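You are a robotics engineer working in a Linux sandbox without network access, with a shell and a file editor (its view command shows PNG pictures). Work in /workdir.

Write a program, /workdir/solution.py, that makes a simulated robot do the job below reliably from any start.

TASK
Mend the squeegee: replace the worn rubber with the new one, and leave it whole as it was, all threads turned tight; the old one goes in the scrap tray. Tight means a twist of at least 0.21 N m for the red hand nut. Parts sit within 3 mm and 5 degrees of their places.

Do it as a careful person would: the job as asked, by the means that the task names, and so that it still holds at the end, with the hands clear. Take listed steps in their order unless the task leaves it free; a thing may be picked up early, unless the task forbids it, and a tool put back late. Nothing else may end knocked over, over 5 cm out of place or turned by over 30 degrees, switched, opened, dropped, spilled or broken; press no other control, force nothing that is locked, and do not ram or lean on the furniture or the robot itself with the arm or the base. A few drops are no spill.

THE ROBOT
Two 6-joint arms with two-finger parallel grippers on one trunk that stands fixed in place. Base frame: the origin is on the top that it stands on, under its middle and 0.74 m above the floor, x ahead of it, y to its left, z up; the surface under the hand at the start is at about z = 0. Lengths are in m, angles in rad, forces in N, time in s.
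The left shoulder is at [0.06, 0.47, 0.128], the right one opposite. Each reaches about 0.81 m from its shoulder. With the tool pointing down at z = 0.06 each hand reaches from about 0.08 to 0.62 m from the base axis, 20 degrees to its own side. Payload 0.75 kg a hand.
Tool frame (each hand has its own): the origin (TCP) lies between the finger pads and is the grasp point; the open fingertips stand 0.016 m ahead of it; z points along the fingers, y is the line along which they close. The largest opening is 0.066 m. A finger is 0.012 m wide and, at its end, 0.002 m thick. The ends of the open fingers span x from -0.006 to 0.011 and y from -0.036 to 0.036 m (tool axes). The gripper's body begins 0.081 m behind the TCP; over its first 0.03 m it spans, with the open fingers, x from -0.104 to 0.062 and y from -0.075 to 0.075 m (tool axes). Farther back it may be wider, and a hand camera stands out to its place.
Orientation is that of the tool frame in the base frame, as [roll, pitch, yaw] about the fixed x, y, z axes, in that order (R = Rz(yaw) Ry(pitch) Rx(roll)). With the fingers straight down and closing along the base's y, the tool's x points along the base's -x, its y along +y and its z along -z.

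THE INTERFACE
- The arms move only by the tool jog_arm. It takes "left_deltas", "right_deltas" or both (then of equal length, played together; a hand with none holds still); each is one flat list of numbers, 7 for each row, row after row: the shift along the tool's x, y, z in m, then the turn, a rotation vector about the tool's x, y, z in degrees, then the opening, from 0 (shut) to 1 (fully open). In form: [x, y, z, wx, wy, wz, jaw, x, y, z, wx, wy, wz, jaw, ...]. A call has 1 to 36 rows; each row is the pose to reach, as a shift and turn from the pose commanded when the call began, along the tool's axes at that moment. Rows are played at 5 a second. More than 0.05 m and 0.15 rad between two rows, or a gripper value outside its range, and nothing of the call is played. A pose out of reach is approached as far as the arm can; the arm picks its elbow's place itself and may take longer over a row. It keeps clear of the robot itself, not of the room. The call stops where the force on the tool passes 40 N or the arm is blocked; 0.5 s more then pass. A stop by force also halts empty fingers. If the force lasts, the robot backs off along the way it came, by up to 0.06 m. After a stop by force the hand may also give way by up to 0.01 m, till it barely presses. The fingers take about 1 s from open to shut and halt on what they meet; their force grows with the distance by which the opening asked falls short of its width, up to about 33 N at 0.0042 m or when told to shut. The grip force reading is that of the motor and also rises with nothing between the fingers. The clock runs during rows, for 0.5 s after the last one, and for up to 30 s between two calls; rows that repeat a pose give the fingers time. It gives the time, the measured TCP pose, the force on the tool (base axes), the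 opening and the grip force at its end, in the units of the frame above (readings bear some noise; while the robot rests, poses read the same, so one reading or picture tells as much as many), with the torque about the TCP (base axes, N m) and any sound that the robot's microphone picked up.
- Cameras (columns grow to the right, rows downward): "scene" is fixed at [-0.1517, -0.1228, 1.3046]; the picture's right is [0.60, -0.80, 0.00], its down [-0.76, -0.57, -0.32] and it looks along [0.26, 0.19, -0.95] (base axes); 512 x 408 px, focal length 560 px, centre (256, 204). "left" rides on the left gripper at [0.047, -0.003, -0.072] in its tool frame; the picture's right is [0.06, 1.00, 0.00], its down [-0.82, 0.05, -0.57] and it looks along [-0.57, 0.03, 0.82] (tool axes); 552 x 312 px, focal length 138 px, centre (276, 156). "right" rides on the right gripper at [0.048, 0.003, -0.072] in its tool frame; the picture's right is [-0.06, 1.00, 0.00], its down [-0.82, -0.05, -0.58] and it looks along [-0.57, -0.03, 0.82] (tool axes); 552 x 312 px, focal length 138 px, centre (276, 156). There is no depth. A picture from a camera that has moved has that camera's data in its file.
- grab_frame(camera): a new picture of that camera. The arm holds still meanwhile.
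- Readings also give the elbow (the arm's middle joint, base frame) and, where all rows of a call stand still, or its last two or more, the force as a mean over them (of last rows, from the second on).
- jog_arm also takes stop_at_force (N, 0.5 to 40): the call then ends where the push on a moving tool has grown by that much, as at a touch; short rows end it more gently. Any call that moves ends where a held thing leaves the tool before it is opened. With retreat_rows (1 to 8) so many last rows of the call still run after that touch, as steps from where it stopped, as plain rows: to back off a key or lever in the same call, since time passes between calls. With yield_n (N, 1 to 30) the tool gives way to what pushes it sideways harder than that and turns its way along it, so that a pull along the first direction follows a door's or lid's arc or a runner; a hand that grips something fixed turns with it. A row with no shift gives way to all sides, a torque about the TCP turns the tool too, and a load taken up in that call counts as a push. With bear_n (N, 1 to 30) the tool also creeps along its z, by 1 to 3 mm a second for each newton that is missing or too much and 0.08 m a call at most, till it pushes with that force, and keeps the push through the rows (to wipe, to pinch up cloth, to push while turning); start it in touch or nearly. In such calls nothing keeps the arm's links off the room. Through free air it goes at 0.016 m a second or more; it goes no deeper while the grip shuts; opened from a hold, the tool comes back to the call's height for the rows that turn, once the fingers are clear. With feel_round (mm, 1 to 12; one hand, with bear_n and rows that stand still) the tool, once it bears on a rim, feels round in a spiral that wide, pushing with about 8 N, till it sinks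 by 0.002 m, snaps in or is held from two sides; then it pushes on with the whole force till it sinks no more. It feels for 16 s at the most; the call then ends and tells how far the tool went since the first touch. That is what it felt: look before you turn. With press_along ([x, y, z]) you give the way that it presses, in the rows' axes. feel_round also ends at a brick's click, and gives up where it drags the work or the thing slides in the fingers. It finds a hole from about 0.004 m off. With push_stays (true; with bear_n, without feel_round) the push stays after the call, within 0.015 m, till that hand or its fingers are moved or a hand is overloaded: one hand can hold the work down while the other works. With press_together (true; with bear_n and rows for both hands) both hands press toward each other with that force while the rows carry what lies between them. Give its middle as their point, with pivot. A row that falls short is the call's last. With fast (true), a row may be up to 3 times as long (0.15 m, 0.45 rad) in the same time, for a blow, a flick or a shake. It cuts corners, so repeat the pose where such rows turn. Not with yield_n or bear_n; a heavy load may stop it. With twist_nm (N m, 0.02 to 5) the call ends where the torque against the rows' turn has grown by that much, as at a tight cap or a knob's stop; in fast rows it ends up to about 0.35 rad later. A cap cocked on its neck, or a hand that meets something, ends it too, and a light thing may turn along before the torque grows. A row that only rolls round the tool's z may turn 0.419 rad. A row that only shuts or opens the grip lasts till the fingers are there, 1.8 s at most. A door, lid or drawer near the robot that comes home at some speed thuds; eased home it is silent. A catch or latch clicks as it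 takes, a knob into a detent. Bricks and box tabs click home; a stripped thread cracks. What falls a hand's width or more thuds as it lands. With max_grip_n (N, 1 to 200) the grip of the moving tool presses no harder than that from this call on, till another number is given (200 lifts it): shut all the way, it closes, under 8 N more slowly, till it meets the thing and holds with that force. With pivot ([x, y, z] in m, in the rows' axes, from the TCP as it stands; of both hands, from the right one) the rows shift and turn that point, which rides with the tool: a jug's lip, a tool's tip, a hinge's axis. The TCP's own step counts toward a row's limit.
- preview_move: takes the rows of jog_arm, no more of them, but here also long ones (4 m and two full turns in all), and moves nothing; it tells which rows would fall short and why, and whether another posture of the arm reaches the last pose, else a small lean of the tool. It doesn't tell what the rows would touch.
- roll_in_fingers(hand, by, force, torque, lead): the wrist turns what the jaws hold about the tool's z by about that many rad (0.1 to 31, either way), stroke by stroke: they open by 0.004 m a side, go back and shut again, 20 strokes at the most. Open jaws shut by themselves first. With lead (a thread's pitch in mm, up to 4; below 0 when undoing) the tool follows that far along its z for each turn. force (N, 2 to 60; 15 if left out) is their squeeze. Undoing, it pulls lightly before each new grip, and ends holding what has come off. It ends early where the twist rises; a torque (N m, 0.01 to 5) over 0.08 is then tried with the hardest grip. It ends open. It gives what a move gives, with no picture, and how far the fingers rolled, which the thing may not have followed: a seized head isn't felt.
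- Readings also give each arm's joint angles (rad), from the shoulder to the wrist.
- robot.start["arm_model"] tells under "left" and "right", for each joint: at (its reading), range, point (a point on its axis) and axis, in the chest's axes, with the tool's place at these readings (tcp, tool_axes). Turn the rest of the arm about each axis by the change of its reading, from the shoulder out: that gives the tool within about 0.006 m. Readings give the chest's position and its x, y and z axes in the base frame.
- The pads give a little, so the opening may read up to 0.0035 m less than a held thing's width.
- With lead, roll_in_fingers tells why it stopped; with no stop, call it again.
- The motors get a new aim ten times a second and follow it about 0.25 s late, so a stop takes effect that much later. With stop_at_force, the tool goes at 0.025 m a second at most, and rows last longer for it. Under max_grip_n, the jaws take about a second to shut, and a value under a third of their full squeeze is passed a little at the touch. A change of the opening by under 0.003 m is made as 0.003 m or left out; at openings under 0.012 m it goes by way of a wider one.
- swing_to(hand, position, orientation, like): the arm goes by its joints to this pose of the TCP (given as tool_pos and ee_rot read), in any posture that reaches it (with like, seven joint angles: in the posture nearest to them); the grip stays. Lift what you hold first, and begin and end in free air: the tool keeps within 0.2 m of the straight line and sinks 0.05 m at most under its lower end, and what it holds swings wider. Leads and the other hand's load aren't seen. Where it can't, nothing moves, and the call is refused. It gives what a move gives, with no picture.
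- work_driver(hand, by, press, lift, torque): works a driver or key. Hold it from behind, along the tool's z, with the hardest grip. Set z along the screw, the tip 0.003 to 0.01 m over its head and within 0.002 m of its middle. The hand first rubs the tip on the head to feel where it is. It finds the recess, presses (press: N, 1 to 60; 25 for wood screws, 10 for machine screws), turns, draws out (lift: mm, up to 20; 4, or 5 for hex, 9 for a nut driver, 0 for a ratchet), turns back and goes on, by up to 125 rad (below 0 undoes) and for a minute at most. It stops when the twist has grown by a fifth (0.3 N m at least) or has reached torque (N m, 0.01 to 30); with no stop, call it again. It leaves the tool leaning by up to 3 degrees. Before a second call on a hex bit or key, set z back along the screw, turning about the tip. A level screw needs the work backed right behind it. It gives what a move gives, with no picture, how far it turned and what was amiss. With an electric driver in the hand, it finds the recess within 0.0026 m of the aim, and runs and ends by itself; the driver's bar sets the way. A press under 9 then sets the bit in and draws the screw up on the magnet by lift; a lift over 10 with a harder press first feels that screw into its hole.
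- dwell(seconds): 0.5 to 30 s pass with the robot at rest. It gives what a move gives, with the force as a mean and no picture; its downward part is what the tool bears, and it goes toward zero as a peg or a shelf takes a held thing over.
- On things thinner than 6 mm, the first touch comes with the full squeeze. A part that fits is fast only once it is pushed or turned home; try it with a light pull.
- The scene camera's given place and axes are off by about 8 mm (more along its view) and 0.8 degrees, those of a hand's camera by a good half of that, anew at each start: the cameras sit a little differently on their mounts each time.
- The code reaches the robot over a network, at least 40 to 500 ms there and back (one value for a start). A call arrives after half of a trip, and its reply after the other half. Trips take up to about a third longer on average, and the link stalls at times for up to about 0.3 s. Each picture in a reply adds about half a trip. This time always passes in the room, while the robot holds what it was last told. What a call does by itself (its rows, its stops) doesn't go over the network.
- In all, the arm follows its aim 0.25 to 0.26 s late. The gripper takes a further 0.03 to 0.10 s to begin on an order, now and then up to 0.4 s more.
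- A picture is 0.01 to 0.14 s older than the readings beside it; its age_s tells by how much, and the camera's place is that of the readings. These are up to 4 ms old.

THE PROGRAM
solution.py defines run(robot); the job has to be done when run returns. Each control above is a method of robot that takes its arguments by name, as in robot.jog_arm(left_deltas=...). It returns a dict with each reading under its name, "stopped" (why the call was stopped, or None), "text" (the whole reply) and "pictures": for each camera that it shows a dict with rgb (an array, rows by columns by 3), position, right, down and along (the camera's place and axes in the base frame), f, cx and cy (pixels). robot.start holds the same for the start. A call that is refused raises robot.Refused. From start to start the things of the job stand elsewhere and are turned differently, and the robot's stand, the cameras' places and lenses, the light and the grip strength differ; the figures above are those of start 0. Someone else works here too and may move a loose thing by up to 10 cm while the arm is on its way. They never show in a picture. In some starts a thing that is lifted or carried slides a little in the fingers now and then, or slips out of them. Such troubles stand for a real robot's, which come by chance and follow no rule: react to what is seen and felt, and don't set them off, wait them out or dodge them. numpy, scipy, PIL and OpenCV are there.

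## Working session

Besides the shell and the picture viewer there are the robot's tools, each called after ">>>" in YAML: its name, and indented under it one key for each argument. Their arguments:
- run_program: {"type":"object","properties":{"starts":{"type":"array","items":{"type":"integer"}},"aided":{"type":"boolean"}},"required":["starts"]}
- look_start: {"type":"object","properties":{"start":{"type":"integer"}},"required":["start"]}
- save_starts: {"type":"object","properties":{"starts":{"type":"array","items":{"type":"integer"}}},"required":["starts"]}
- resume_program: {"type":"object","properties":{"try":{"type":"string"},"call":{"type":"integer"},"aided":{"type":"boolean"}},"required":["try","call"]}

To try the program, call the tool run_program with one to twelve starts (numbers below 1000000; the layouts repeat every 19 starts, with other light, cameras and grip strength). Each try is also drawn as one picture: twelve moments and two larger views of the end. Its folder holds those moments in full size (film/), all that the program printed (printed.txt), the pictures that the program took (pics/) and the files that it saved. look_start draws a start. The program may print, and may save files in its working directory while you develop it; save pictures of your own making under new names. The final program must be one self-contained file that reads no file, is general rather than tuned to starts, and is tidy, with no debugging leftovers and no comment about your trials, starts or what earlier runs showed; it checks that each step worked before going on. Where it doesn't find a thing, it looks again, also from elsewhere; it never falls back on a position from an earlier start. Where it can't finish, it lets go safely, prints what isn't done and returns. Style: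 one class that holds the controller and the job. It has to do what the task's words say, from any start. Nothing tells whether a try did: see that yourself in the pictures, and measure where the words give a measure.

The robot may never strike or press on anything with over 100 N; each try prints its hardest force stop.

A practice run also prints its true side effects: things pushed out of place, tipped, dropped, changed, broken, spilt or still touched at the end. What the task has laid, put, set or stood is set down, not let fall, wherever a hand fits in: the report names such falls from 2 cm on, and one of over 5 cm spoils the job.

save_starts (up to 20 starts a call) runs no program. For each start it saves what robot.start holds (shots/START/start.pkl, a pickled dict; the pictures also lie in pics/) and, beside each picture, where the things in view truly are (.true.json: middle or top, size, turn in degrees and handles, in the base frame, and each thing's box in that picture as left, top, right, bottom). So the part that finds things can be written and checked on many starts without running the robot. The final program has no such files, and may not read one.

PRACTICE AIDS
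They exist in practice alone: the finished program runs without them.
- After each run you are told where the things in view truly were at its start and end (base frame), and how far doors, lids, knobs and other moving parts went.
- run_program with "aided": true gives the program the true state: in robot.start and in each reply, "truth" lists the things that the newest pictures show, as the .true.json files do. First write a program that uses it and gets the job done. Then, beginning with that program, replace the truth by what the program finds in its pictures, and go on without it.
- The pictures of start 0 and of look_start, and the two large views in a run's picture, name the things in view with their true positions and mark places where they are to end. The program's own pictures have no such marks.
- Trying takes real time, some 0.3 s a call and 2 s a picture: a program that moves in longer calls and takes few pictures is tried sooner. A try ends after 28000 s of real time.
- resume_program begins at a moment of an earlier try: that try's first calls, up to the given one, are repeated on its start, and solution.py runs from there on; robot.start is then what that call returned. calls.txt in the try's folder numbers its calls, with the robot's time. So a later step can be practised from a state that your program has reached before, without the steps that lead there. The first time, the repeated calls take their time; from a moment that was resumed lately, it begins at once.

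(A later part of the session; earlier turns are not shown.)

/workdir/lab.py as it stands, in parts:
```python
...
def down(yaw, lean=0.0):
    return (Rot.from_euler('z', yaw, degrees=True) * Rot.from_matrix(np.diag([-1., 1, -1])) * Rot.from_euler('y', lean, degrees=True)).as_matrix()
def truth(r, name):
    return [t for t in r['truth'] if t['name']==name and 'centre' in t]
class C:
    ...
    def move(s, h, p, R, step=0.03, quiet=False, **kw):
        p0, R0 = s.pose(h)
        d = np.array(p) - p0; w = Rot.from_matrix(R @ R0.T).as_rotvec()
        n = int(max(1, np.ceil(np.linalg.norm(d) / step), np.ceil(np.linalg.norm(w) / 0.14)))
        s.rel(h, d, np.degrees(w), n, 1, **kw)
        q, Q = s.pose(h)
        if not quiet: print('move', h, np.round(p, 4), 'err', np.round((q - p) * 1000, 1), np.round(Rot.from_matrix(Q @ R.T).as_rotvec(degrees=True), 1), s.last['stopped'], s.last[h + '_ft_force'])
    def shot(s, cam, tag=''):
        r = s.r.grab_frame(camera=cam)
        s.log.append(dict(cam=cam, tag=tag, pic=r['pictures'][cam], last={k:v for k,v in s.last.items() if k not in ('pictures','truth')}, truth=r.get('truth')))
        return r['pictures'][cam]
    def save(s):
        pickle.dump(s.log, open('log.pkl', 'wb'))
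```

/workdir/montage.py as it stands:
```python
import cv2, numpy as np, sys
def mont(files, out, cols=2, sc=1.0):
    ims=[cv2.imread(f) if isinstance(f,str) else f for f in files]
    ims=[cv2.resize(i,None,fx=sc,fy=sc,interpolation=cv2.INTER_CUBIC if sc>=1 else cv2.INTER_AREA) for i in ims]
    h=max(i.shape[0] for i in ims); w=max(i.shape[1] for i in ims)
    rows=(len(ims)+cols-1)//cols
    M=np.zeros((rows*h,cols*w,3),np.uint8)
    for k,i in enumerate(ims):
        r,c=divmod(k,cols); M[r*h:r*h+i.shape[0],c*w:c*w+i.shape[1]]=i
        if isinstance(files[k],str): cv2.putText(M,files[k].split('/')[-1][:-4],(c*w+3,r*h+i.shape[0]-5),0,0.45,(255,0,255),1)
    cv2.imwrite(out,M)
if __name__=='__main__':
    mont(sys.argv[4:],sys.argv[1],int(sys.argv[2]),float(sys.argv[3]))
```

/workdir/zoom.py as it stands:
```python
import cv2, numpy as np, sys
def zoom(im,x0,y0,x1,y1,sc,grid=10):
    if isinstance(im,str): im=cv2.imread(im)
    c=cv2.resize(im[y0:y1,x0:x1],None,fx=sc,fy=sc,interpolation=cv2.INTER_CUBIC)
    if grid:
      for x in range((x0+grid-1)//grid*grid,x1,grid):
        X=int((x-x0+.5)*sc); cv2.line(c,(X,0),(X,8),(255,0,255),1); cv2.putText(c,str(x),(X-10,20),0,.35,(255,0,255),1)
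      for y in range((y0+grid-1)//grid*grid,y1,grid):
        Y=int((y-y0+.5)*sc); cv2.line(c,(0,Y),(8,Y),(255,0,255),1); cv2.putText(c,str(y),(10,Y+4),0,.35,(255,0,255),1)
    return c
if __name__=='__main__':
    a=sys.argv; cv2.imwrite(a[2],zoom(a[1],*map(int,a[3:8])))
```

```bash
cd /workdir; cat > vis.py <<'EOF'
import cv2, numpy as np
from scipy.spatial import ConvexHull
from scipy.spatial.transform import Rotation as Rot
from scipy.ndimage import maximum_filter1d, uniform_filter1d
MM=1e-3
# colour of each stuff against the table: log red/green, log blue/green
TINT = {'table': (0, 0), 'wood': (.30, -.36), 'blue': (-.45, .85), 'metal': (-.02, .13), 'worn': (.55, -.6),
        'green': (-.65, -.3), 'red': (1.15, .1), 'brass': (.25, -.8), 'tray': (-.04, .2), 'hole': (0, .1), 'hand': (0, .1)}
STUFF = list(TINT)

def pose(p=(0, 0, 0), R=np.eye(3)):
    T = np.eye(4); T[:3, :3] = R; T[:3, 3] = p
    return T
def apply(T, X): return X @ T[:3, :3].T + T[:3, 3]
def inv(T): return pose(-T[:3, :3].T @ T[:3, 3], T[:3, :3].T)
def nudged(T, x, c=None):
    c = T[:3, 3] if c is None else c
    R = Rot.from_rotvec(x[3:]).as_matrix()
    return pose(c + x[:3] - R @ c, R) @ T
def gap(A, B):
    return np.r_[A[:3, 3] - B[:3, 3], Rot.from_matrix(A[:3, :3] @ B[:3, :3].T).as_rotvec()]

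def solid(stuff, corners, traced=True):
    V = np.array(corners, float) * MM
    hull = ConvexHull(V)
    planes, face = np.unique(hull.equations.round(7), axis=0, return_inverse=True)
    face = face.ravel()
    edges = [(*np.delete(hull.simplices[i], k), face[i], face[j]) for i, row in enumerate(hull.neighbors)
             for k, j in enumerate(row) if i < j and face[i] != face[j]]
    a, b, f, g = np.array(edges).T
    return dict(stuff=STUFF.index(stuff), planes=planes, a=V[a], b=V[b], f=f, g=g, traced=traced, corners=V)
def box(stuff, x, y, z, **kw): return solid(stuff, [(i, j, k) for i in x for j in y for k in z], **kw)
def drum(stuff, x, y, z, r, n=16, **kw):
    return solid(stuff, [(x + r * np.cos(a), y + r * np.sin(a), k) for a in np.arange(n) * 2 * np.pi / n for k in z], **kw)
def rounded(stuff, x, y, z, r):
    arc = np.radians([0, 30, 60, 90])
    return solid(stuff, [(x[i] + (2 * i - 1) * r * (np.cos(a) * np.cos(b) - 1), y[j] + (2 * j - 1) * r * (np.sin(a) * np.cos(b) - 1), z[k] + (2 * k - 1) * r * (np.sin(b) - 1))
                         for i in (0, 1) for j in (0, 1) for k in (0, 1) for a in arc for b in arc])
def fingers(width):
    out = []
    for s in (1, -1):
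        w = width / MM / 2
        out.append(solid('hand', [(x, s * (w + y), z) for x, y, z in [(5, 0, 16), (-5, 0, 16), (5, 2, 16), (-5, 2, 16), (13.5, 0, -25), (13.5, 20.5, -25), (-22, 0, -30), (-22, 20, -30), (-32, 0, -55), (15, 0, -55), (15, 40, -55)]], False))
        out.append(solid('hand', [(x, s * (w + y), z) for y in (0, 45) for x, z in [(13, -25), (19, -34), (21, -44), (21, -62), (-30, -62)]], False))
    out.append(box('hand', (-104, 10), (-75, 75), (-110, -76), traced=False))
    return out

def cast(eye, rays, bodies):
    """Depth, stuff and body of what each ray meets first."""
    depth = np.full(len(rays), 1e9); stuff = np.zeros(len(rays), int)
    for body in bodies:
        T = inv(body['T']); o = apply(T, eye); d = rays @ T[:3, :3].T
        for s in body['solids']:
            den = d @ s['planes'][:, :3].T
            t = -(s['planes'][:, :3] @ o + s['planes'][:, 3]) / np.where(abs(den) < 1e-12, 1e-12, den)
            near = np.where(den < 0, t, 0).max(1); far = np.where(den >= 0, t, 1e9).min(1)
            hit = (near < far) & (near < depth) & (near > 0)
            depth[hit] = near[hit]; stuff[hit] = s['stuff']
    return depth, stuff

def project(view, X):
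    q = apply(inv(view['T']), X)
    return q[..., :2] / np.maximum(q[..., 2:], 1e-4) * view['f'] + view['c']
def rays(view, u):
    return np.concatenate([(u - view['c']) / view['f'], np.ones_like(u[..., :1])], -1) @ view['T'][:3, :3].T
def sample(im, u):
    u = (u - .5).astype(np.float32)
    return cv2.remap(im, u[..., 0], u[..., 1], cv2.INTER_LINEAR, borderMode=cv2.BORDER_REPLICATE)
def tint(rgb):
    l = np.log(rgb + 12)
    return np.stack([l[..., 0] - l[..., 1], l[..., 2] - l[..., 1]], -1)

def outline(view, bodies, spacing=3.0):
    """Points on the visible edges of the bodies."""
    eye = view['T'][:3, 3]; X, D, who = [], [], []
    for k, body in enumerate(bodies):
        o = apply(inv(body['T']), eye)
        for i, s in enumerate(body['solids']):
            if not s['traced'] or body.get('sd') is None: continue
            front = s['planes'][:, :3] @ o + s['planes'][:, 3] > 0
            rim = front[s['f']] != front[s['g']]
            A, B = apply(body['T'], s['a'][rim]), apply(body['T'], s['b'][rim])
            for a, b, l in zip(A, B, np.linalg.norm(project(view, A) - project(view, B), axis=1)):
                n = int(min(l / spacing + .75, 80))
                if n:
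                    X.append(a + np.outer((np.arange(n) + .5) / n, b - a)); D.append(np.tile(b - a, (n, 1))); who += [(k, i)] * n
    if not X: return None
    X, D, who = np.vstack(X), np.vstack(D), np.array(who)
    u = project(view, X); t = project(view, X + 1e-4 * D / np.linalg.norm(D, axis=1)[:, None]) - u
    t /= np.linalg.norm(t, axis=1)[:, None] + 1e-12
    z = apply(inv(view['T']), X)[:, 2]
    ok = (z > .01) & (u > 3).all(1) & (u < np.array(view['rgb'].shape[1::-1]) - 3).all(1)
    X, who, u, t, z = X[ok], who[ok], u[ok], t[ok], z[ok]
    n = np.c_[t[:, 1], -t[:, 0]]
    probes = np.stack([u] + [u + s * n for s in (-2.5, -.4, .4, 2.5)])
    depth, stuff = cast(eye, rays(view, probes.reshape(-1, 2)), bodies)
    depth, stuff = depth.reshape(5, -1), stuff.reshape(5, -1)
    ok = (depth[0] > z - .002) & (stuff[1] == stuff[2]) & (stuff[3] == stuff[4]) & (stuff[2] != stuff[3]) & (stuff != STUFF.index('hand')).all(0)
    own = np.array([bodies[k]['solids'][i]['stuff'] for k, i in who], int)
    ok &= (own == stuff[2]) | (own == stuff[3])
    if not ok.any(): return None
    return dict(X=X[ok], who=who[ok, 0], part=who[ok, 1], u=u[ok], n=n[ok], t=t[ok], z=z[ok], sides=stuff[2:4, ok].T)

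STEP = .5
def edge_scores(view, e, reach):
    """For each outline point, how well each place along its normal fits the change of colour expected there."""
    s = np.arange(-reach - 3, reach + 3.01, STEP)
    line = e['u'][:, None] + s[None, :, None] * e['n'][:, None]
    rgb = sum(sample(view['rgb'], line + k * e['t'][:, None]) for k in (-1, 0, 1)) / 3
    slope = np.linalg.norm(rgb[:, 2:] - rgb[:, :-2], axis=2)[:, 4:-4]
    before, peak, after = slope[:, :-2], slope[:, 1:-1], slope[:, 2:]
    place = s[6:-6] + STEP * np.clip(.5 * (before - after) / np.minimum(before - 2 * peak + after, -1e-6), -.5, .5)
    near = uniform_filter1d(rgb, 3, axis=1)
    a, b = near[:, 2:-10], near[:, 10:-2]
    want = np.array(list(TINT.values()))[e['sides']]
    want = want[:, 1] - want[:, 0]; size = np.linalg.norm(want, axis=1)[:, None]
    miss = np.linalg.norm(tint(b) - tint(a) - want[:, None], axis=2) / (.14 + .42 * size)
    score = np.exp(-.5 * miss ** 2) * np.clip((peak - 4) / 10, 0, 1) * (peak >= before) * (peak > after)
    return place, score

def fit(view, bodies, cov, pivot, rng=np.random.default_rng(0)):
    """Moves camera and bodies (those with an 'sd') till their outlines lie on the picture's edges."""
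    n = 6 * (len(bodies) + 1)
    P = np.zeros((n, n)); P[:6, :6] = cov
    for k, b in enumerate(bodies):
        M = np.kron(np.eye(2), b['T'][:3, :3]) * (np.zeros(6) if b.get('sd') is None else b['sd'])
        P[6 * k + 6:6 * k + 12, 6 * k + 6:6 * k + 12] = M @ M.T
    P += 1e-14 * np.eye(n); prior = np.linalg.inv(P); L = np.linalg.cholesky(P)
    start = [view['T']] + [b['T'] for b in bodies]
    x = np.zeros(n); H = prior; e = None
    def settle():
        view['T'] = nudged(start[0], x[:6], pivot)
        for k, b in enumerate(bodies):
            b['T'] = nudged(start[k + 1], x[6 * k + 6:6 * k + 12])
            if b.get('held'): b['T'] = nudged(b['T'], x[:6], pivot)
    for tol, draw in ((4, 1), (2.5, .4), (2, 0), (1.2, 0), (.8, 0), (.6, 0)):
        e = outline(view, bodies)
        if e is None: return None
        R = view['T'][:3, :3]
        g = np.c_[e['n'] * view['f'], -(e['n'] * (e['u'] - view['c'])).sum(1)] / e['z'][:, None] @ R.T
        J = np.zeros((len(g), n))
        for k, b in enumerate(bodies):
            m = e['who'] == k
            J[m, 6 * k + 6:6 * k + 12] = np.c_[g[m], np.cross(e['X'][m] - b['T'][:3, 3], g[m])]
            if not b.get('held'): J[m, :6] = -np.c_[g[m], np.cross(e['X'][m] - pivot - x[:3], g[m])]
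        spread = np.linalg.norm(J @ L, axis=1) * draw
        reach = int(np.clip(2.5 * spread.max(), 2 * tol + 1, 30))
        place, score = edge_scores(view, e, reach)
        dx = np.zeros(n)
        if draw and spread.max() > 1:
            soft = uniform_filter1d(maximum_filter1d(score, int(tol / STEP) | 1, axis=1), int(tol / STEP) | 1, axis=1)
            for scale in (1, .5, .25):
                tries = dx + rng.standard_normal((1200, n)) @ L.T * draw * scale; tries[0] = dx
                k = np.clip((tries @ J.T + reach) / STEP + .5, 0, soft.shape[1] - 1).astype(int)
                worth = soft[np.arange(len(J)), k].sum(1) - .5 * (((tries + x) @ prior) * (tries + x)).sum(1)
                dx = tries[worth.argmax()]
        for _ in range(4):
            off = place - (J @ dx)[:, None]
            like = score / (1 + (off / tol) ** 2) ** 2
            k = like.argmax(1); i = np.arange(len(k))
            w = like[i, k] / max(tol, 1) ** 2
            H = J.T * w @ J + prior
            dx = np.linalg.solve(H, J.T @ (w * place[i, k]) - prior @ x)
        x += dx; settle()
    e['off'] = off[i, k]; e['score'] = score[i, k]; e['good'] = (abs(e['off']) < 1) & (e['score'] > .15)
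    e['cov'] = np.linalg.inv(H); e['x'] = x
    return e

def draw(view, e, sc=3):
    im = cv2.resize(view['rgb'].clip(0,255).astype(np.uint8)[:, :, ::-1], None, fx=sc, fy=sc, interpolation=cv2.INTER_CUBIC)
    if e is not None:
      for u, g in zip(e['u'], e['good']):
        cv2.circle(im, tuple(((u * sc-.5) * 8).astype(int)), 10, (0, 255, 0) if g else (255, 0, 255), -1, cv2.LINE_AA, 3)
    return im

CRADLE = [box('wood', (-28, 90), (-125, 125), (0, 12)), box('wood', (-28, -16.5), (-125, 125), (12, 17)),
          box('wood', (21, 90), (101.5, 125), (12, 22)), box('wood', (21, 90), (-125, -101.5), (12, 22)), box('wood', (76.5, 90), (-101.5, 101.5), (12, 22))]
HANDLE = [box('metal', (-15, 75), (-100, 100), (12, 20)), rounded('blue', (43, 75), (-100, 100), (20, 52), 5), drum('metal', 0, 55, (20, 52), 3), drum('metal', 0, -55, (20, 52), 3)]
WORN = [box('worn', (-37, 13), (-100, 100), (0, 9))]
NEW = [box('green', (-37, 13), (-100, 100), (0, 9))]
BAR = [box('metal', (-15, 15), (-100, 100), (0, 12))]
NUT = [drum('red', 0, 0, (0, 16), 14.8, 24), drum('brass', 0, 0, (15, 16.05), 7.5)]
EOF
cat > tmp/t1.py <<'EOF'
import sys; sys.path.insert(0,'/workdir')
from vis import *
import pickle,glob,time
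from montage import mont
np.set_printoptions(suppress=True,linewidth=200,precision=1)
mounts=pickle.load(open('tmp/mounts.pkl','rb'))
out=[];ims=[]
for d in sorted(glob.glob('runs/004_start*')):
    L=pickle.load(open(d+'/log.pkl','rb')); sq=L[-1]['sq']
    for e0 in L[:-1]:
        if e0['tag'] in('jaw','park'): continue
        h=e0['cam']; R,p=mounts[d+h]; l=e0['last']
        tool=pose(l[h+'_tool_pos'],Rot.from_euler('xyz',l[h+'_ee_rot']).as_matrix())
        v=dict(T=tool@pose(p,R),f=138.3,c=np.array([276,156.]),rgb=e0['pic']['rgb'].astype(np.float32))
        z=np.zeros(6)
        B=[dict(T=pose(sq),solids=CRADLE,sd=z),dict(T=pose(sq),solids=HANDLE,sd=z),dict(T=pose(sq+[0,0,.02]),solids=WORN,sd=z),dict(T=pose(sq+[0,0,.029]),solids=BAR,sd=z),
           dict(T=pose(sq+[0,.055,.041]),solids=NUT,sd=z),dict(T=pose(sq+[0,-.055,.041]),solids=NUT,sd=z),dict(T=tool,solids=fingers(l[h+'_width']),held=True)]
        t0=time.time()
        e=fit(v,B,np.diag([.007]*3+[.045]*3)**2,tool[:3,3])
        x=e['x']
        print(d[-1],h[0],e0['tag'],len(e['u']),'%.2f %.2f'%(e['good'].mean(),np.median(abs(e['off']))),x[:3]*1000,np.degrees(x[3:6]),'%.1fs'%(time.time()-t0)) if d[-1] in '03' or e['good'].mean()<.6 else 0
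        out.append(dict(d=d,h=h,l=l,tool=tool,true=v['T']@inv(pose(p,R)),cam=v['T'],e=e,v=v,B=B,tag=e0['tag'],sq=sq,model=L[-1]['model']))
        ims.append(draw(v,e,2)[:460,250:900])
pickle.dump(out,open('tmp/fits.pkl','wb'))
mont(ims[0:14:2]+ims[22:24],'tmp/a.png',3,1)
EOF
python3 tmp/t1.py
```

```text
0 l high 309 0.93 0.25 [ 5.2 -6.   1.5] [ 0.  -2.7 -1.1] 0.3s
0 l roll 414 0.79 0.26 [-1.1 -7.2  1.3] [-0.  -4.  -2.6] 0.4s
0 l roll 375 0.63 0.51 [-1.1 -1.9  9.9] [-3.1 -3.6 -1.8] 0.3s
0 l roll 364 0.84 0.27 [ 3.1 -4.1  1.8] [ 0.2 -3.5 -2.5] 0.4s
0 l roll 417 0.71 0.27 [20.  -6.4  7.6] [-0.2  3.9 -2.6] 0.4s
0 l side 265 0.80 0.15 [ 1.3 -6.3  3.8] [-0.5 -2.5 -3. ] 0.3s
0 l side 203 0.83 0.27 [7.8 0.7 1.5] [ 1.4 -3.  -2.6] 0.2s
0 r high 307 0.93 0.27 [ 0.3 -4.  -2.1] [-1.7  2.9 -2.2] 0.3s
0 r roll 501 0.71 0.49 [-1.2 -5.2 -2.4] [-1.7  2.5 -2.8] 0.4s
0 r roll 233 0.71 0.52 [ -5.5 -16.1  -0.2] [ 3.3 -0.2 -2.1] 0.3s
0 r roll 300 0.70 0.50 [ -1. -15.   0.] [ 1.3 -0.1 -3.1] 0.3s
0 r roll 304 0.82 0.26 [ 6.3 -9.1 -2.5] [-1.7  3.2 -2.9] 0.3s
0 r side 231 0.55 0.51 [-1.2 -9.9 -1.6] [-1.9  2.  -3.4] 0.2s
0 r side 199 0.76 0.42 [ 0.5 -5.   3.7] [-2.6  2.2 -2.6] 0.2s
2 r side 202 0.50 0.66 [-1.4  7.6 -1.2] [-0.1  3.9  2.3] 0.1s
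3 l high 309 0.94 0.24 [-0.3  3.7  3.8] [-0.8  4.  -1.4] 0.2s
3 l roll 400 0.72 0.39 [-3.9  2.   4. ] [-0.7  3.1 -0.3] 0.2s
3 l roll 370 0.62 0.49 [-10.4   9.6  15. ] [-4.1  0.1 -1. ] 0.3s
3 l roll 369 0.76 0.44 [-4.8 10.7  9.3] [-3.6  0.  -0.3] 0.2s
3 l roll 417 0.73 0.34 [ 2.5  6.  10.1] [-1.9  2.1 -0.4] 0.3s
3 l side 206 0.64 0.37 [-8.4  4.9 -2.5] [-0.6 -1.4  0.4] 0.2s
3 l side 192 0.82 0.32 [-1.1  1.3  4.4] [0.2 3.4 0. ] 0.1s
3 r high 307 0.94 0.27 [-0.1 -2.8  3.6] [ 0.5  3.9 -0.8] 0.2s
3 r roll 379 0.67 0.50 [-13.4  -0.7  11.5] [ 1.9 -2.4 -1.2] 0.3s
3 r roll 392 0.67 0.45 [-10.1  -6.    9.3] [ 2.1 -1.4 -1.2] 0.2s
3 r roll 399 0.71 0.46 [-7.3 -6.4 11.7] [ 0.4 -1.9 -1.2] 0.3s
3 r roll 419 0.85 0.19 [ 2.3 -4.8  2.9] [ 0.5  2.9 -1.4] 0.4s
3 r side 224 0.68 0.38 [-8.9 -4.1 -1.2] [ 0.1 -1.5 -2.5] 0.3s
3 r side 205 0.87 0.24 [-0.5 -4.3  3.4] [ 0.5  2.9 -1.2] 0.2s
4 l roll 422 0.60 0.45 [18.6 -0.1  5. ] [ 1.9  4.2 -1.8] 0.3s
5 l side 196 0.57 0.53 [-3.   2.6  1.1] [ 0.6 -2.5 -0.6] 0.2s
5 r roll 428 0.60 0.41 [-11.7   0.3   7.2] [ 5.3 -1.4 -6. ] 0.3s
6 l roll 384 0.58 0.58 [-3.7  7.7 15. ] [-2.1 -1.8  0.4] 0.2s
6 l roll 407 0.59 0.44 [17.7  2.7  4.4] [1.8 5.3 0.9] 0.2s
7 r roll 399 0.53 0.70 [-2.5 -8.8  6.5] [ 2.  -2.   5.3] 0.2s
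7 r side 211 0.52 0.84 [-7.5 -9.4  3.8] [ 2.7 -1.3  3.5] 0.2s
```

View /workdir/tmp/a.png

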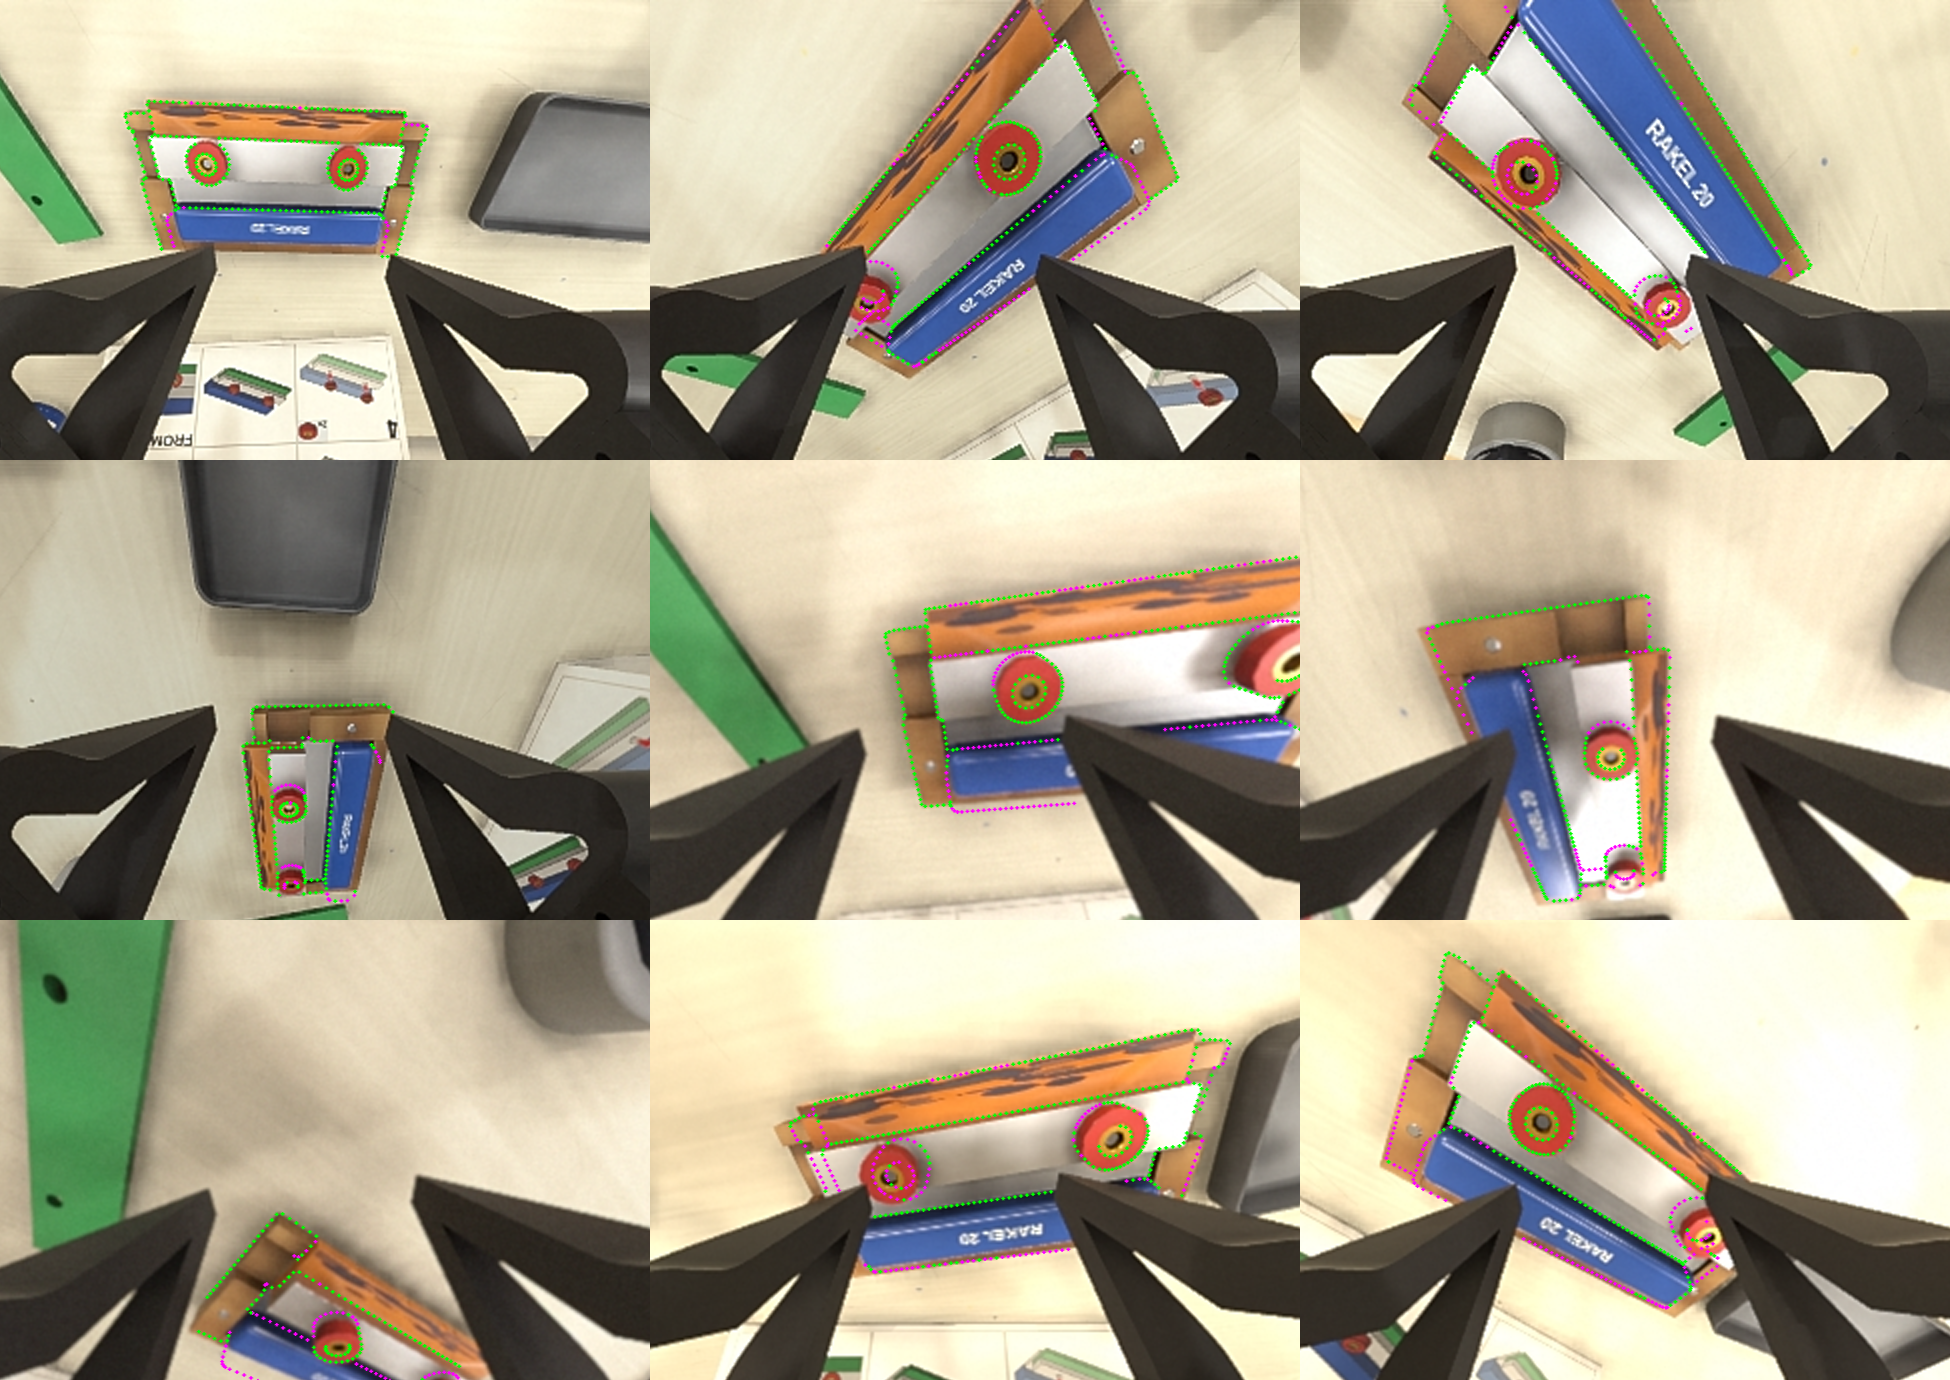

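```bash
cd /workdir; cat > tmp/t2.py <<'EOF'
import sys; sys.path.insert(0,'/workdir')
from vis import *
import pickle,glob,time
from montage import mont
np.set_printoptions(suppress=True,linewidth=200,precision=1)
F=pickle.load(open('tmp/fits.pkl','rb'))
mounts=pickle.load(open('tmp/mounts.pkl','rb'))
names=['base','front','end+','end-','back','plate','blue','worn','bar','nut','brass']
G=np.array([[-28,90,-125,125,0,12],[-28,-16.5,-125,125,12,17],[21,90,101.5,125,12,22],[21,90,-125,-101.5,12,22],[76.5,90,-101.5,101.5,12,22],[-15,75,-100,100,12,20],[43,75,-100,100,20,42],[-37,13,-100,100,0,9],[-15,15,-100,100,0,12],[-14.8,14.8,-14.8,14.8,0,16],[-7.5,7.5,-7.5,7.5,15,16.05]],float)
SD=np.array([[3]*6]*5+[[1,1,.2,.2,.2,.5],[3,3,1,1,.1,6],[.05]*6,[.05]*6,[.5]*4+[.05]*2,[.5]*4+[.01]*2]); G0=G.copy()
rad=float(sys.argv[1])
def bodies(f):
    sq=f['sq']; z=np.zeros(6); b=lambda s,g:box(s,g[0:2],g[2:4],g[4:6])
    N=[drum('red',0,0,G[9,4:],(G[9,1]-G[9,0]+G[9,3]-G[9,2])/4,24),drum('brass',0,0,G[10,4:],(G[10,1]-G[10,0]+G[10,3]-G[10,2])/4)]
    return [dict(T=pose(sq),solids=[b('wood',g) for g in G[:5]],sd=z),dict(T=pose(sq),solids=[b('metal',G[5]),rounded('blue',G[6,:2],G[6,2:4],G[6,4:],rad)],sd=z),dict(T=pose(sq+[0,0,.02]),solids=[b('worn',G[7])],sd=z),dict(T=pose(sq+[0,0,.029]),solids=[b('metal',G[8])],sd=z),
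           dict(T=pose(sq+[0,.055,.041]),solids=N,sd=z),dict(T=pose(sq+[0,-.055,.041]),solids=N,sd=z),dict(T=f['tool'],solids=fingers(.066),held=True)]
base=[0,5,7,8,9,9]
for it in range(5):
    A=np.diag(1/SD.ravel()**2); rhs=A@(G0-G).ravel(); good=[]
    for f in F:
        B=bodies(f); v=f['v']; R,p=mounts[f['d']+f['h']]
        if it<2: v['T']=f['tool']@pose(p,R)
        B[-1]['T']=v['T']@inv(pose(p,R))
        e=fit(v,B,np.diag([.007]*3+[.045]*3)**2,B[-1]['T'][:3,3]); f['e']=e; f['true']=v['T']@inv(pose(p,R)); f['B']=B
        good.append(e['good'].mean())
        g=np.c_[e['n']*v['f'],-(e['n']*(e['u']-v['c'])).sum(1)]/e['z'][:,None]@v['T'][:3,:3].T
        Jc=np.c_[g,np.cross(e['X']-f['tool'][:3,3],g)]; Jg=np.zeros((len(g),G.size))
        for i in range(len(g)):
            k=base[e['who'][i]]+e['part'][i]; X=(e['X'][i]-B[e['who'][i]]['T'][:3,3])*1000
            for a in range(3):
                t=(X[a]-G[k,2*a])/(G[k,2*a+1]-G[k,2*a]); Jg[i,6*k+2*a]=g[i,a]*(1-t)/1000; Jg[i,6*k+2*a+1]=g[i,a]*t/1000
        w=np.sqrt(e['score']/(1+(e['off']/1.2)**2)**2)
        Jc*=w[:,None]; Jg*=w[:,None]; r=e['off']*w
        Q,_=np.linalg.qr(Jc); Jg-=Q@(Q.T@Jg); r-=Q@(Q.T@r)
        A+=Jg.T@Jg; rhs+=Jg.T@r
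    G+=np.linalg.solve(A,rhs).reshape(G.shape)
    print(it,np.mean(good).round(3),np.percentile(good,[0,10,50])*100,np.mean([np.median(abs(f['e']['off'])) for f in F]).round(3),G[6])
S=np.sqrt(np.diag(np.linalg.inv(A))).reshape(G.shape)
for n,g,s in zip(names,G,S): print(n,g,s)
pickle.dump(F,open('tmp/fits2.pkl','wb'))
ims=[draw(f['v'],f['e'],2)[:460,250:900] for f in sorted(F,key=lambda f:f['e']['good'].mean())[:6]]
mont(ims,'tmp/a.png',3,1)
EOF
time python3 tmp/t2.py 5
```

```text
0 0.796 [53.1 73.3 79.3] 0.324 [ 42.9  73.7 -99.7  99.7  19.8  42.1]
1 0.829 [53.4 74.6 83.3] 0.282 [ 42.9  73.2 -99.6  99.5  19.7  41.5]
2 0.851 [54.3 77.5 85. ] 0.254 [ 42.8  73.1 -99.3  99.3  19.7  40.6]
3 0.856 [52.7 77.  85.9] 0.233 [ 42.7  73.3 -99.2  99.3  19.8  39.6]
4 0.861 [53.5 77.7 86.5] 0.237 [ 42.7  73.6 -99.2  99.5  19.9  38.5]
base [ -28.3   89.3 -125.2  124.8    0.5   11.6] [0.1 1.  0.1 0.1 0.3 0.2]
front [ -28.4  -16.3 -125.2  124.9    3.3   16.8] [0.1 0.2 0.1 0.1 1.4 0.2]
end+ [ 20.   89.4 101.4 124.9   9.   23.3] [0.2 0.2 0.2 0.1 1.8 0.2]
end- [  20.2   89.5 -125.3 -101.6   10.6   23.1] [0.2 0.2 0.1 0.2 1.4 0.2]
back [  76.7   89.6 -101.5  101.8   11.7   22.8] [0.7 0.2 1.3 1.4 2.5 0.3]
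plate [-14.7  74.9 -99.7  99.9  11.9  20.2] [0.6 0.4 0.1 0.1 0.2 0.2]
blue [ 42.7  73.6 -99.2  99.5  19.9  38.5] [0.1 0.1 0.1 0.1 0.1 0.2]
worn [ -36.9   13.  -100.   100.     0.     9. ] [0. 0. 0. 0. 0. 0.]
bar [ -15.    15.  -100.   100.     0.    12.1] [0. 0. 0. 0. 0. 0.]
nut [-14.6  14.1 -15.   14.3   0.1  16. ] [0.1 0.1 0.1 0.1 0.  0. ]
brass [-7.5  7.1 -7.8  7.1 15.  16. ] [0.1 0.1 0.1 0.1 0.  0. ]
real	1m55.761s
user	3m39.082s
sys	0m10.255s
```

View /workdir/tmp/a.png

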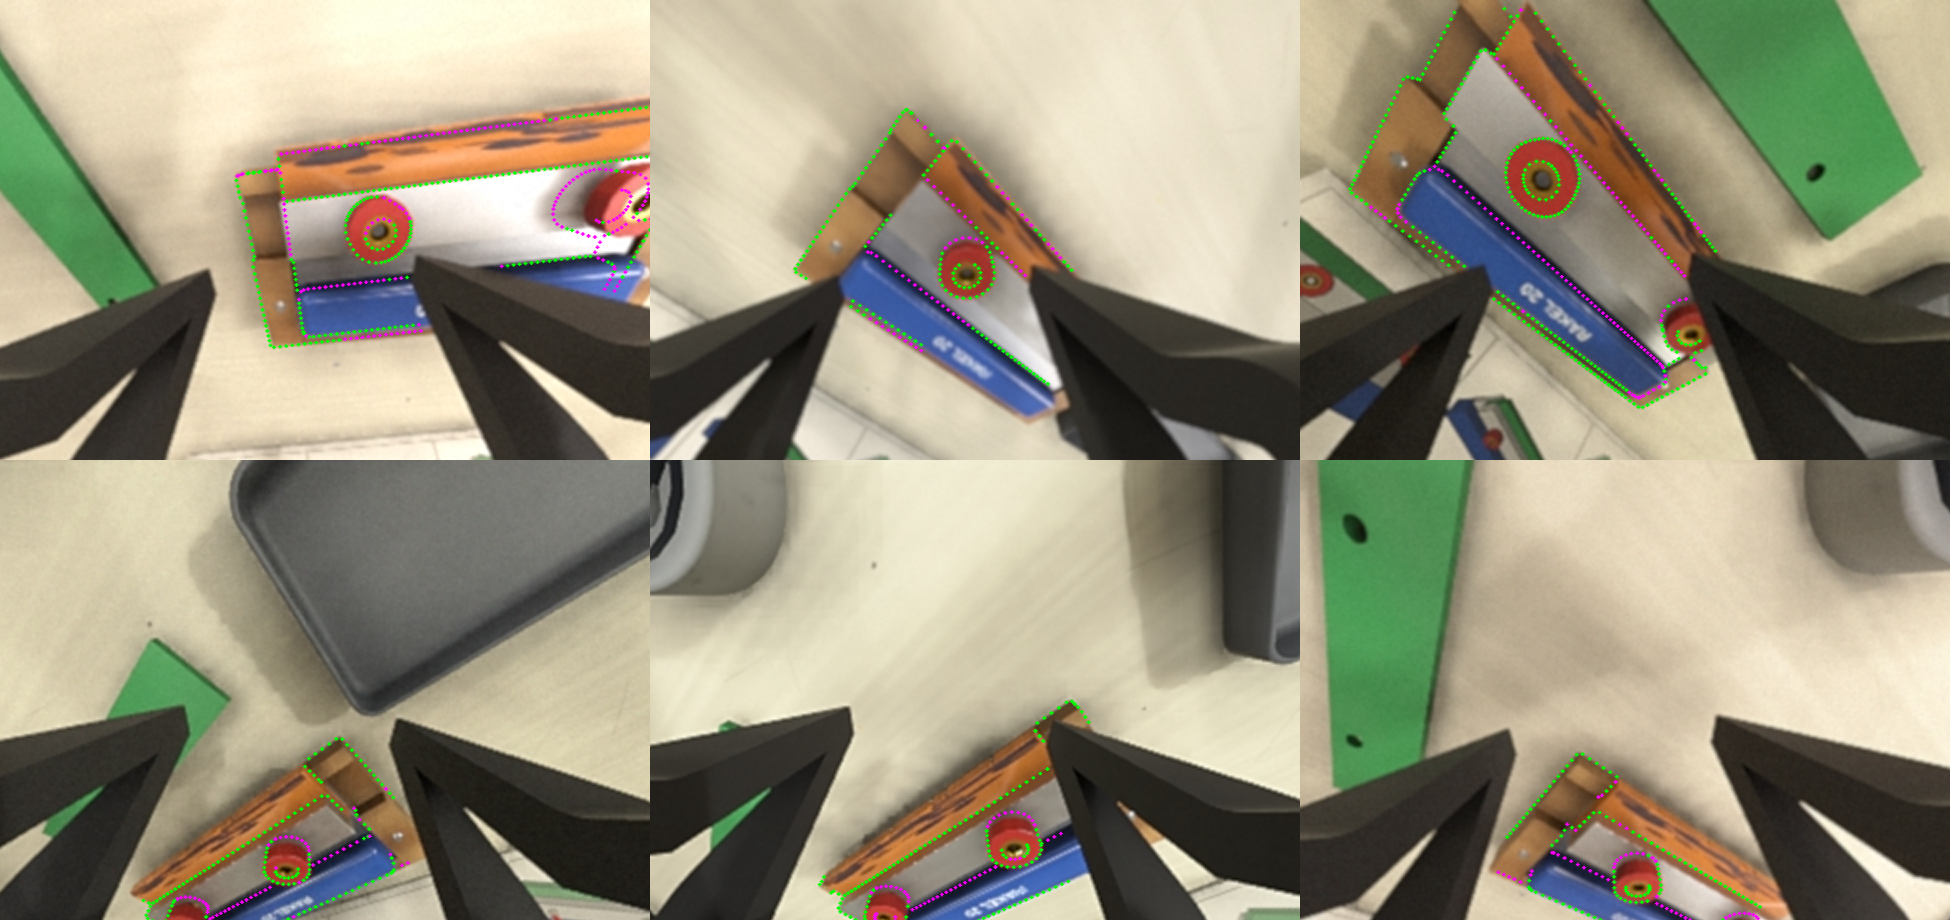

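```bash
cd /workdir; cat > solution.py <<'EOF'
import sys; sys.path.insert(0,'/workdir')
from lab import *
def run(robot):
    c = C(robot)
    sq=np.array(truth(robot.start,'squeegee handle')[0]['centre'])-[0.03,0,0.032]
    c.move('right',[0.3,-0.4,0.27],down(0),quiet=True)
    h='left'
    c.move(h,sq+[0,0.15,0.15],down(-90),quiet=True)
    c.move(h,sq+[0.03,0.13,0.06],down(-90,25),quiet=True); c.shot(h)
    c.move(h,sq+[0.03,0.13,0.06],down(-90,-25),quiet=True); c.shot(h)
    c.move(h,sq+[0.0,0.13,0.12],down(-90),quiet=True)
    c.move(h,sq+[-0.07,0.07,0.12],down(-10),quiet=True)
    c.move(h,sq+[-0.07,0.07,0.035],down(-10),quiet=True); c.shot(h)
    c.move(h,sq+[-0.07,0.07,0.035],down(-10,-20),quiet=True); c.shot(h)
    c.save()
EOF
```

```text
(no output)
```

>>> run_program:
  starts: [0]
  aided: true

```text
start 0: the program ran to its end; ended at 21 s after 12 calls; force stops 0; side effects: none; picture: runs/005_start0/film.png
truly, at the start (base frame, m): new rubber middle [0.221, -0.138, 0.005], turned -168.0 degrees; clamp bar middle [0.23, 0.1, 0.035], turned -90.0 degrees; red hand nut middle [0.23, 0.155, 0.049], turned -90.0 degrees; red hand nut middle [0.23, 0.045, 0.049], turned -90.0 degrees; worn rubber middle [0.218, 0.1, 0.025], turned -90.0 degrees; scrap tray top [0.238, 0.424, 0.004], turned -93.0 degrees; squeegee handle middle [0.26, 0.1, 0.032], turned -90.0 degrees; scrap tray middle [0.238, 0.424, 0.015], turned -93.0 degrees; leaflet middle [0.571, 0.057, 0.133], turned -86.0 degrees
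truly, at the end (base frame, m): new rubber middle [0.221, -0.138, 0.005], turned -168.0 degrees; clamp bar middle [0.23, 0.1, 0.035], turned -90.0 degrees; red hand nut middle [0.23, 0.155, 0.049], turned -90.0 degrees; red hand nut middle [0.23, 0.045, 0.049], turned -90.0 degrees; worn rubber middle [0.218, 0.1, 0.025], turned -90.0 degrees; scrap tray top [0.238, 0.424, 0.004], turned -93.0 degrees; squeegee handle middle [0.26, 0.1, 0.032], turned -90.0 degrees; scrap tray middle [0.238, 0.424, 0.015], turned -93.0 degrees; leaflet middle [0.571, 0.057, 0.133], turned -86.0 degrees; yellow ink tub middle [0.65, -0.49, 0.04], turned -110.0 degrees; blue ink tub middle [0.68, -0.36, 0.04], turned -78.0 degrees
```

```bash
cd /workdir; python3 - <<'EOF'
import pickle,glob,cv2,numpy as np
from montage import mont
from zoom import zoom
L=pickle.load(open('runs/005_start0/log.pkl','rb'))
mont([zoom(e['pic']['rgb'][:,:,::-1].copy(),200,y,360,y+130,5,0) for e,y in zip(L,(140,40,130,70))],'tmp/a.png',2,1)
EOF
```

```text
(no output)
```

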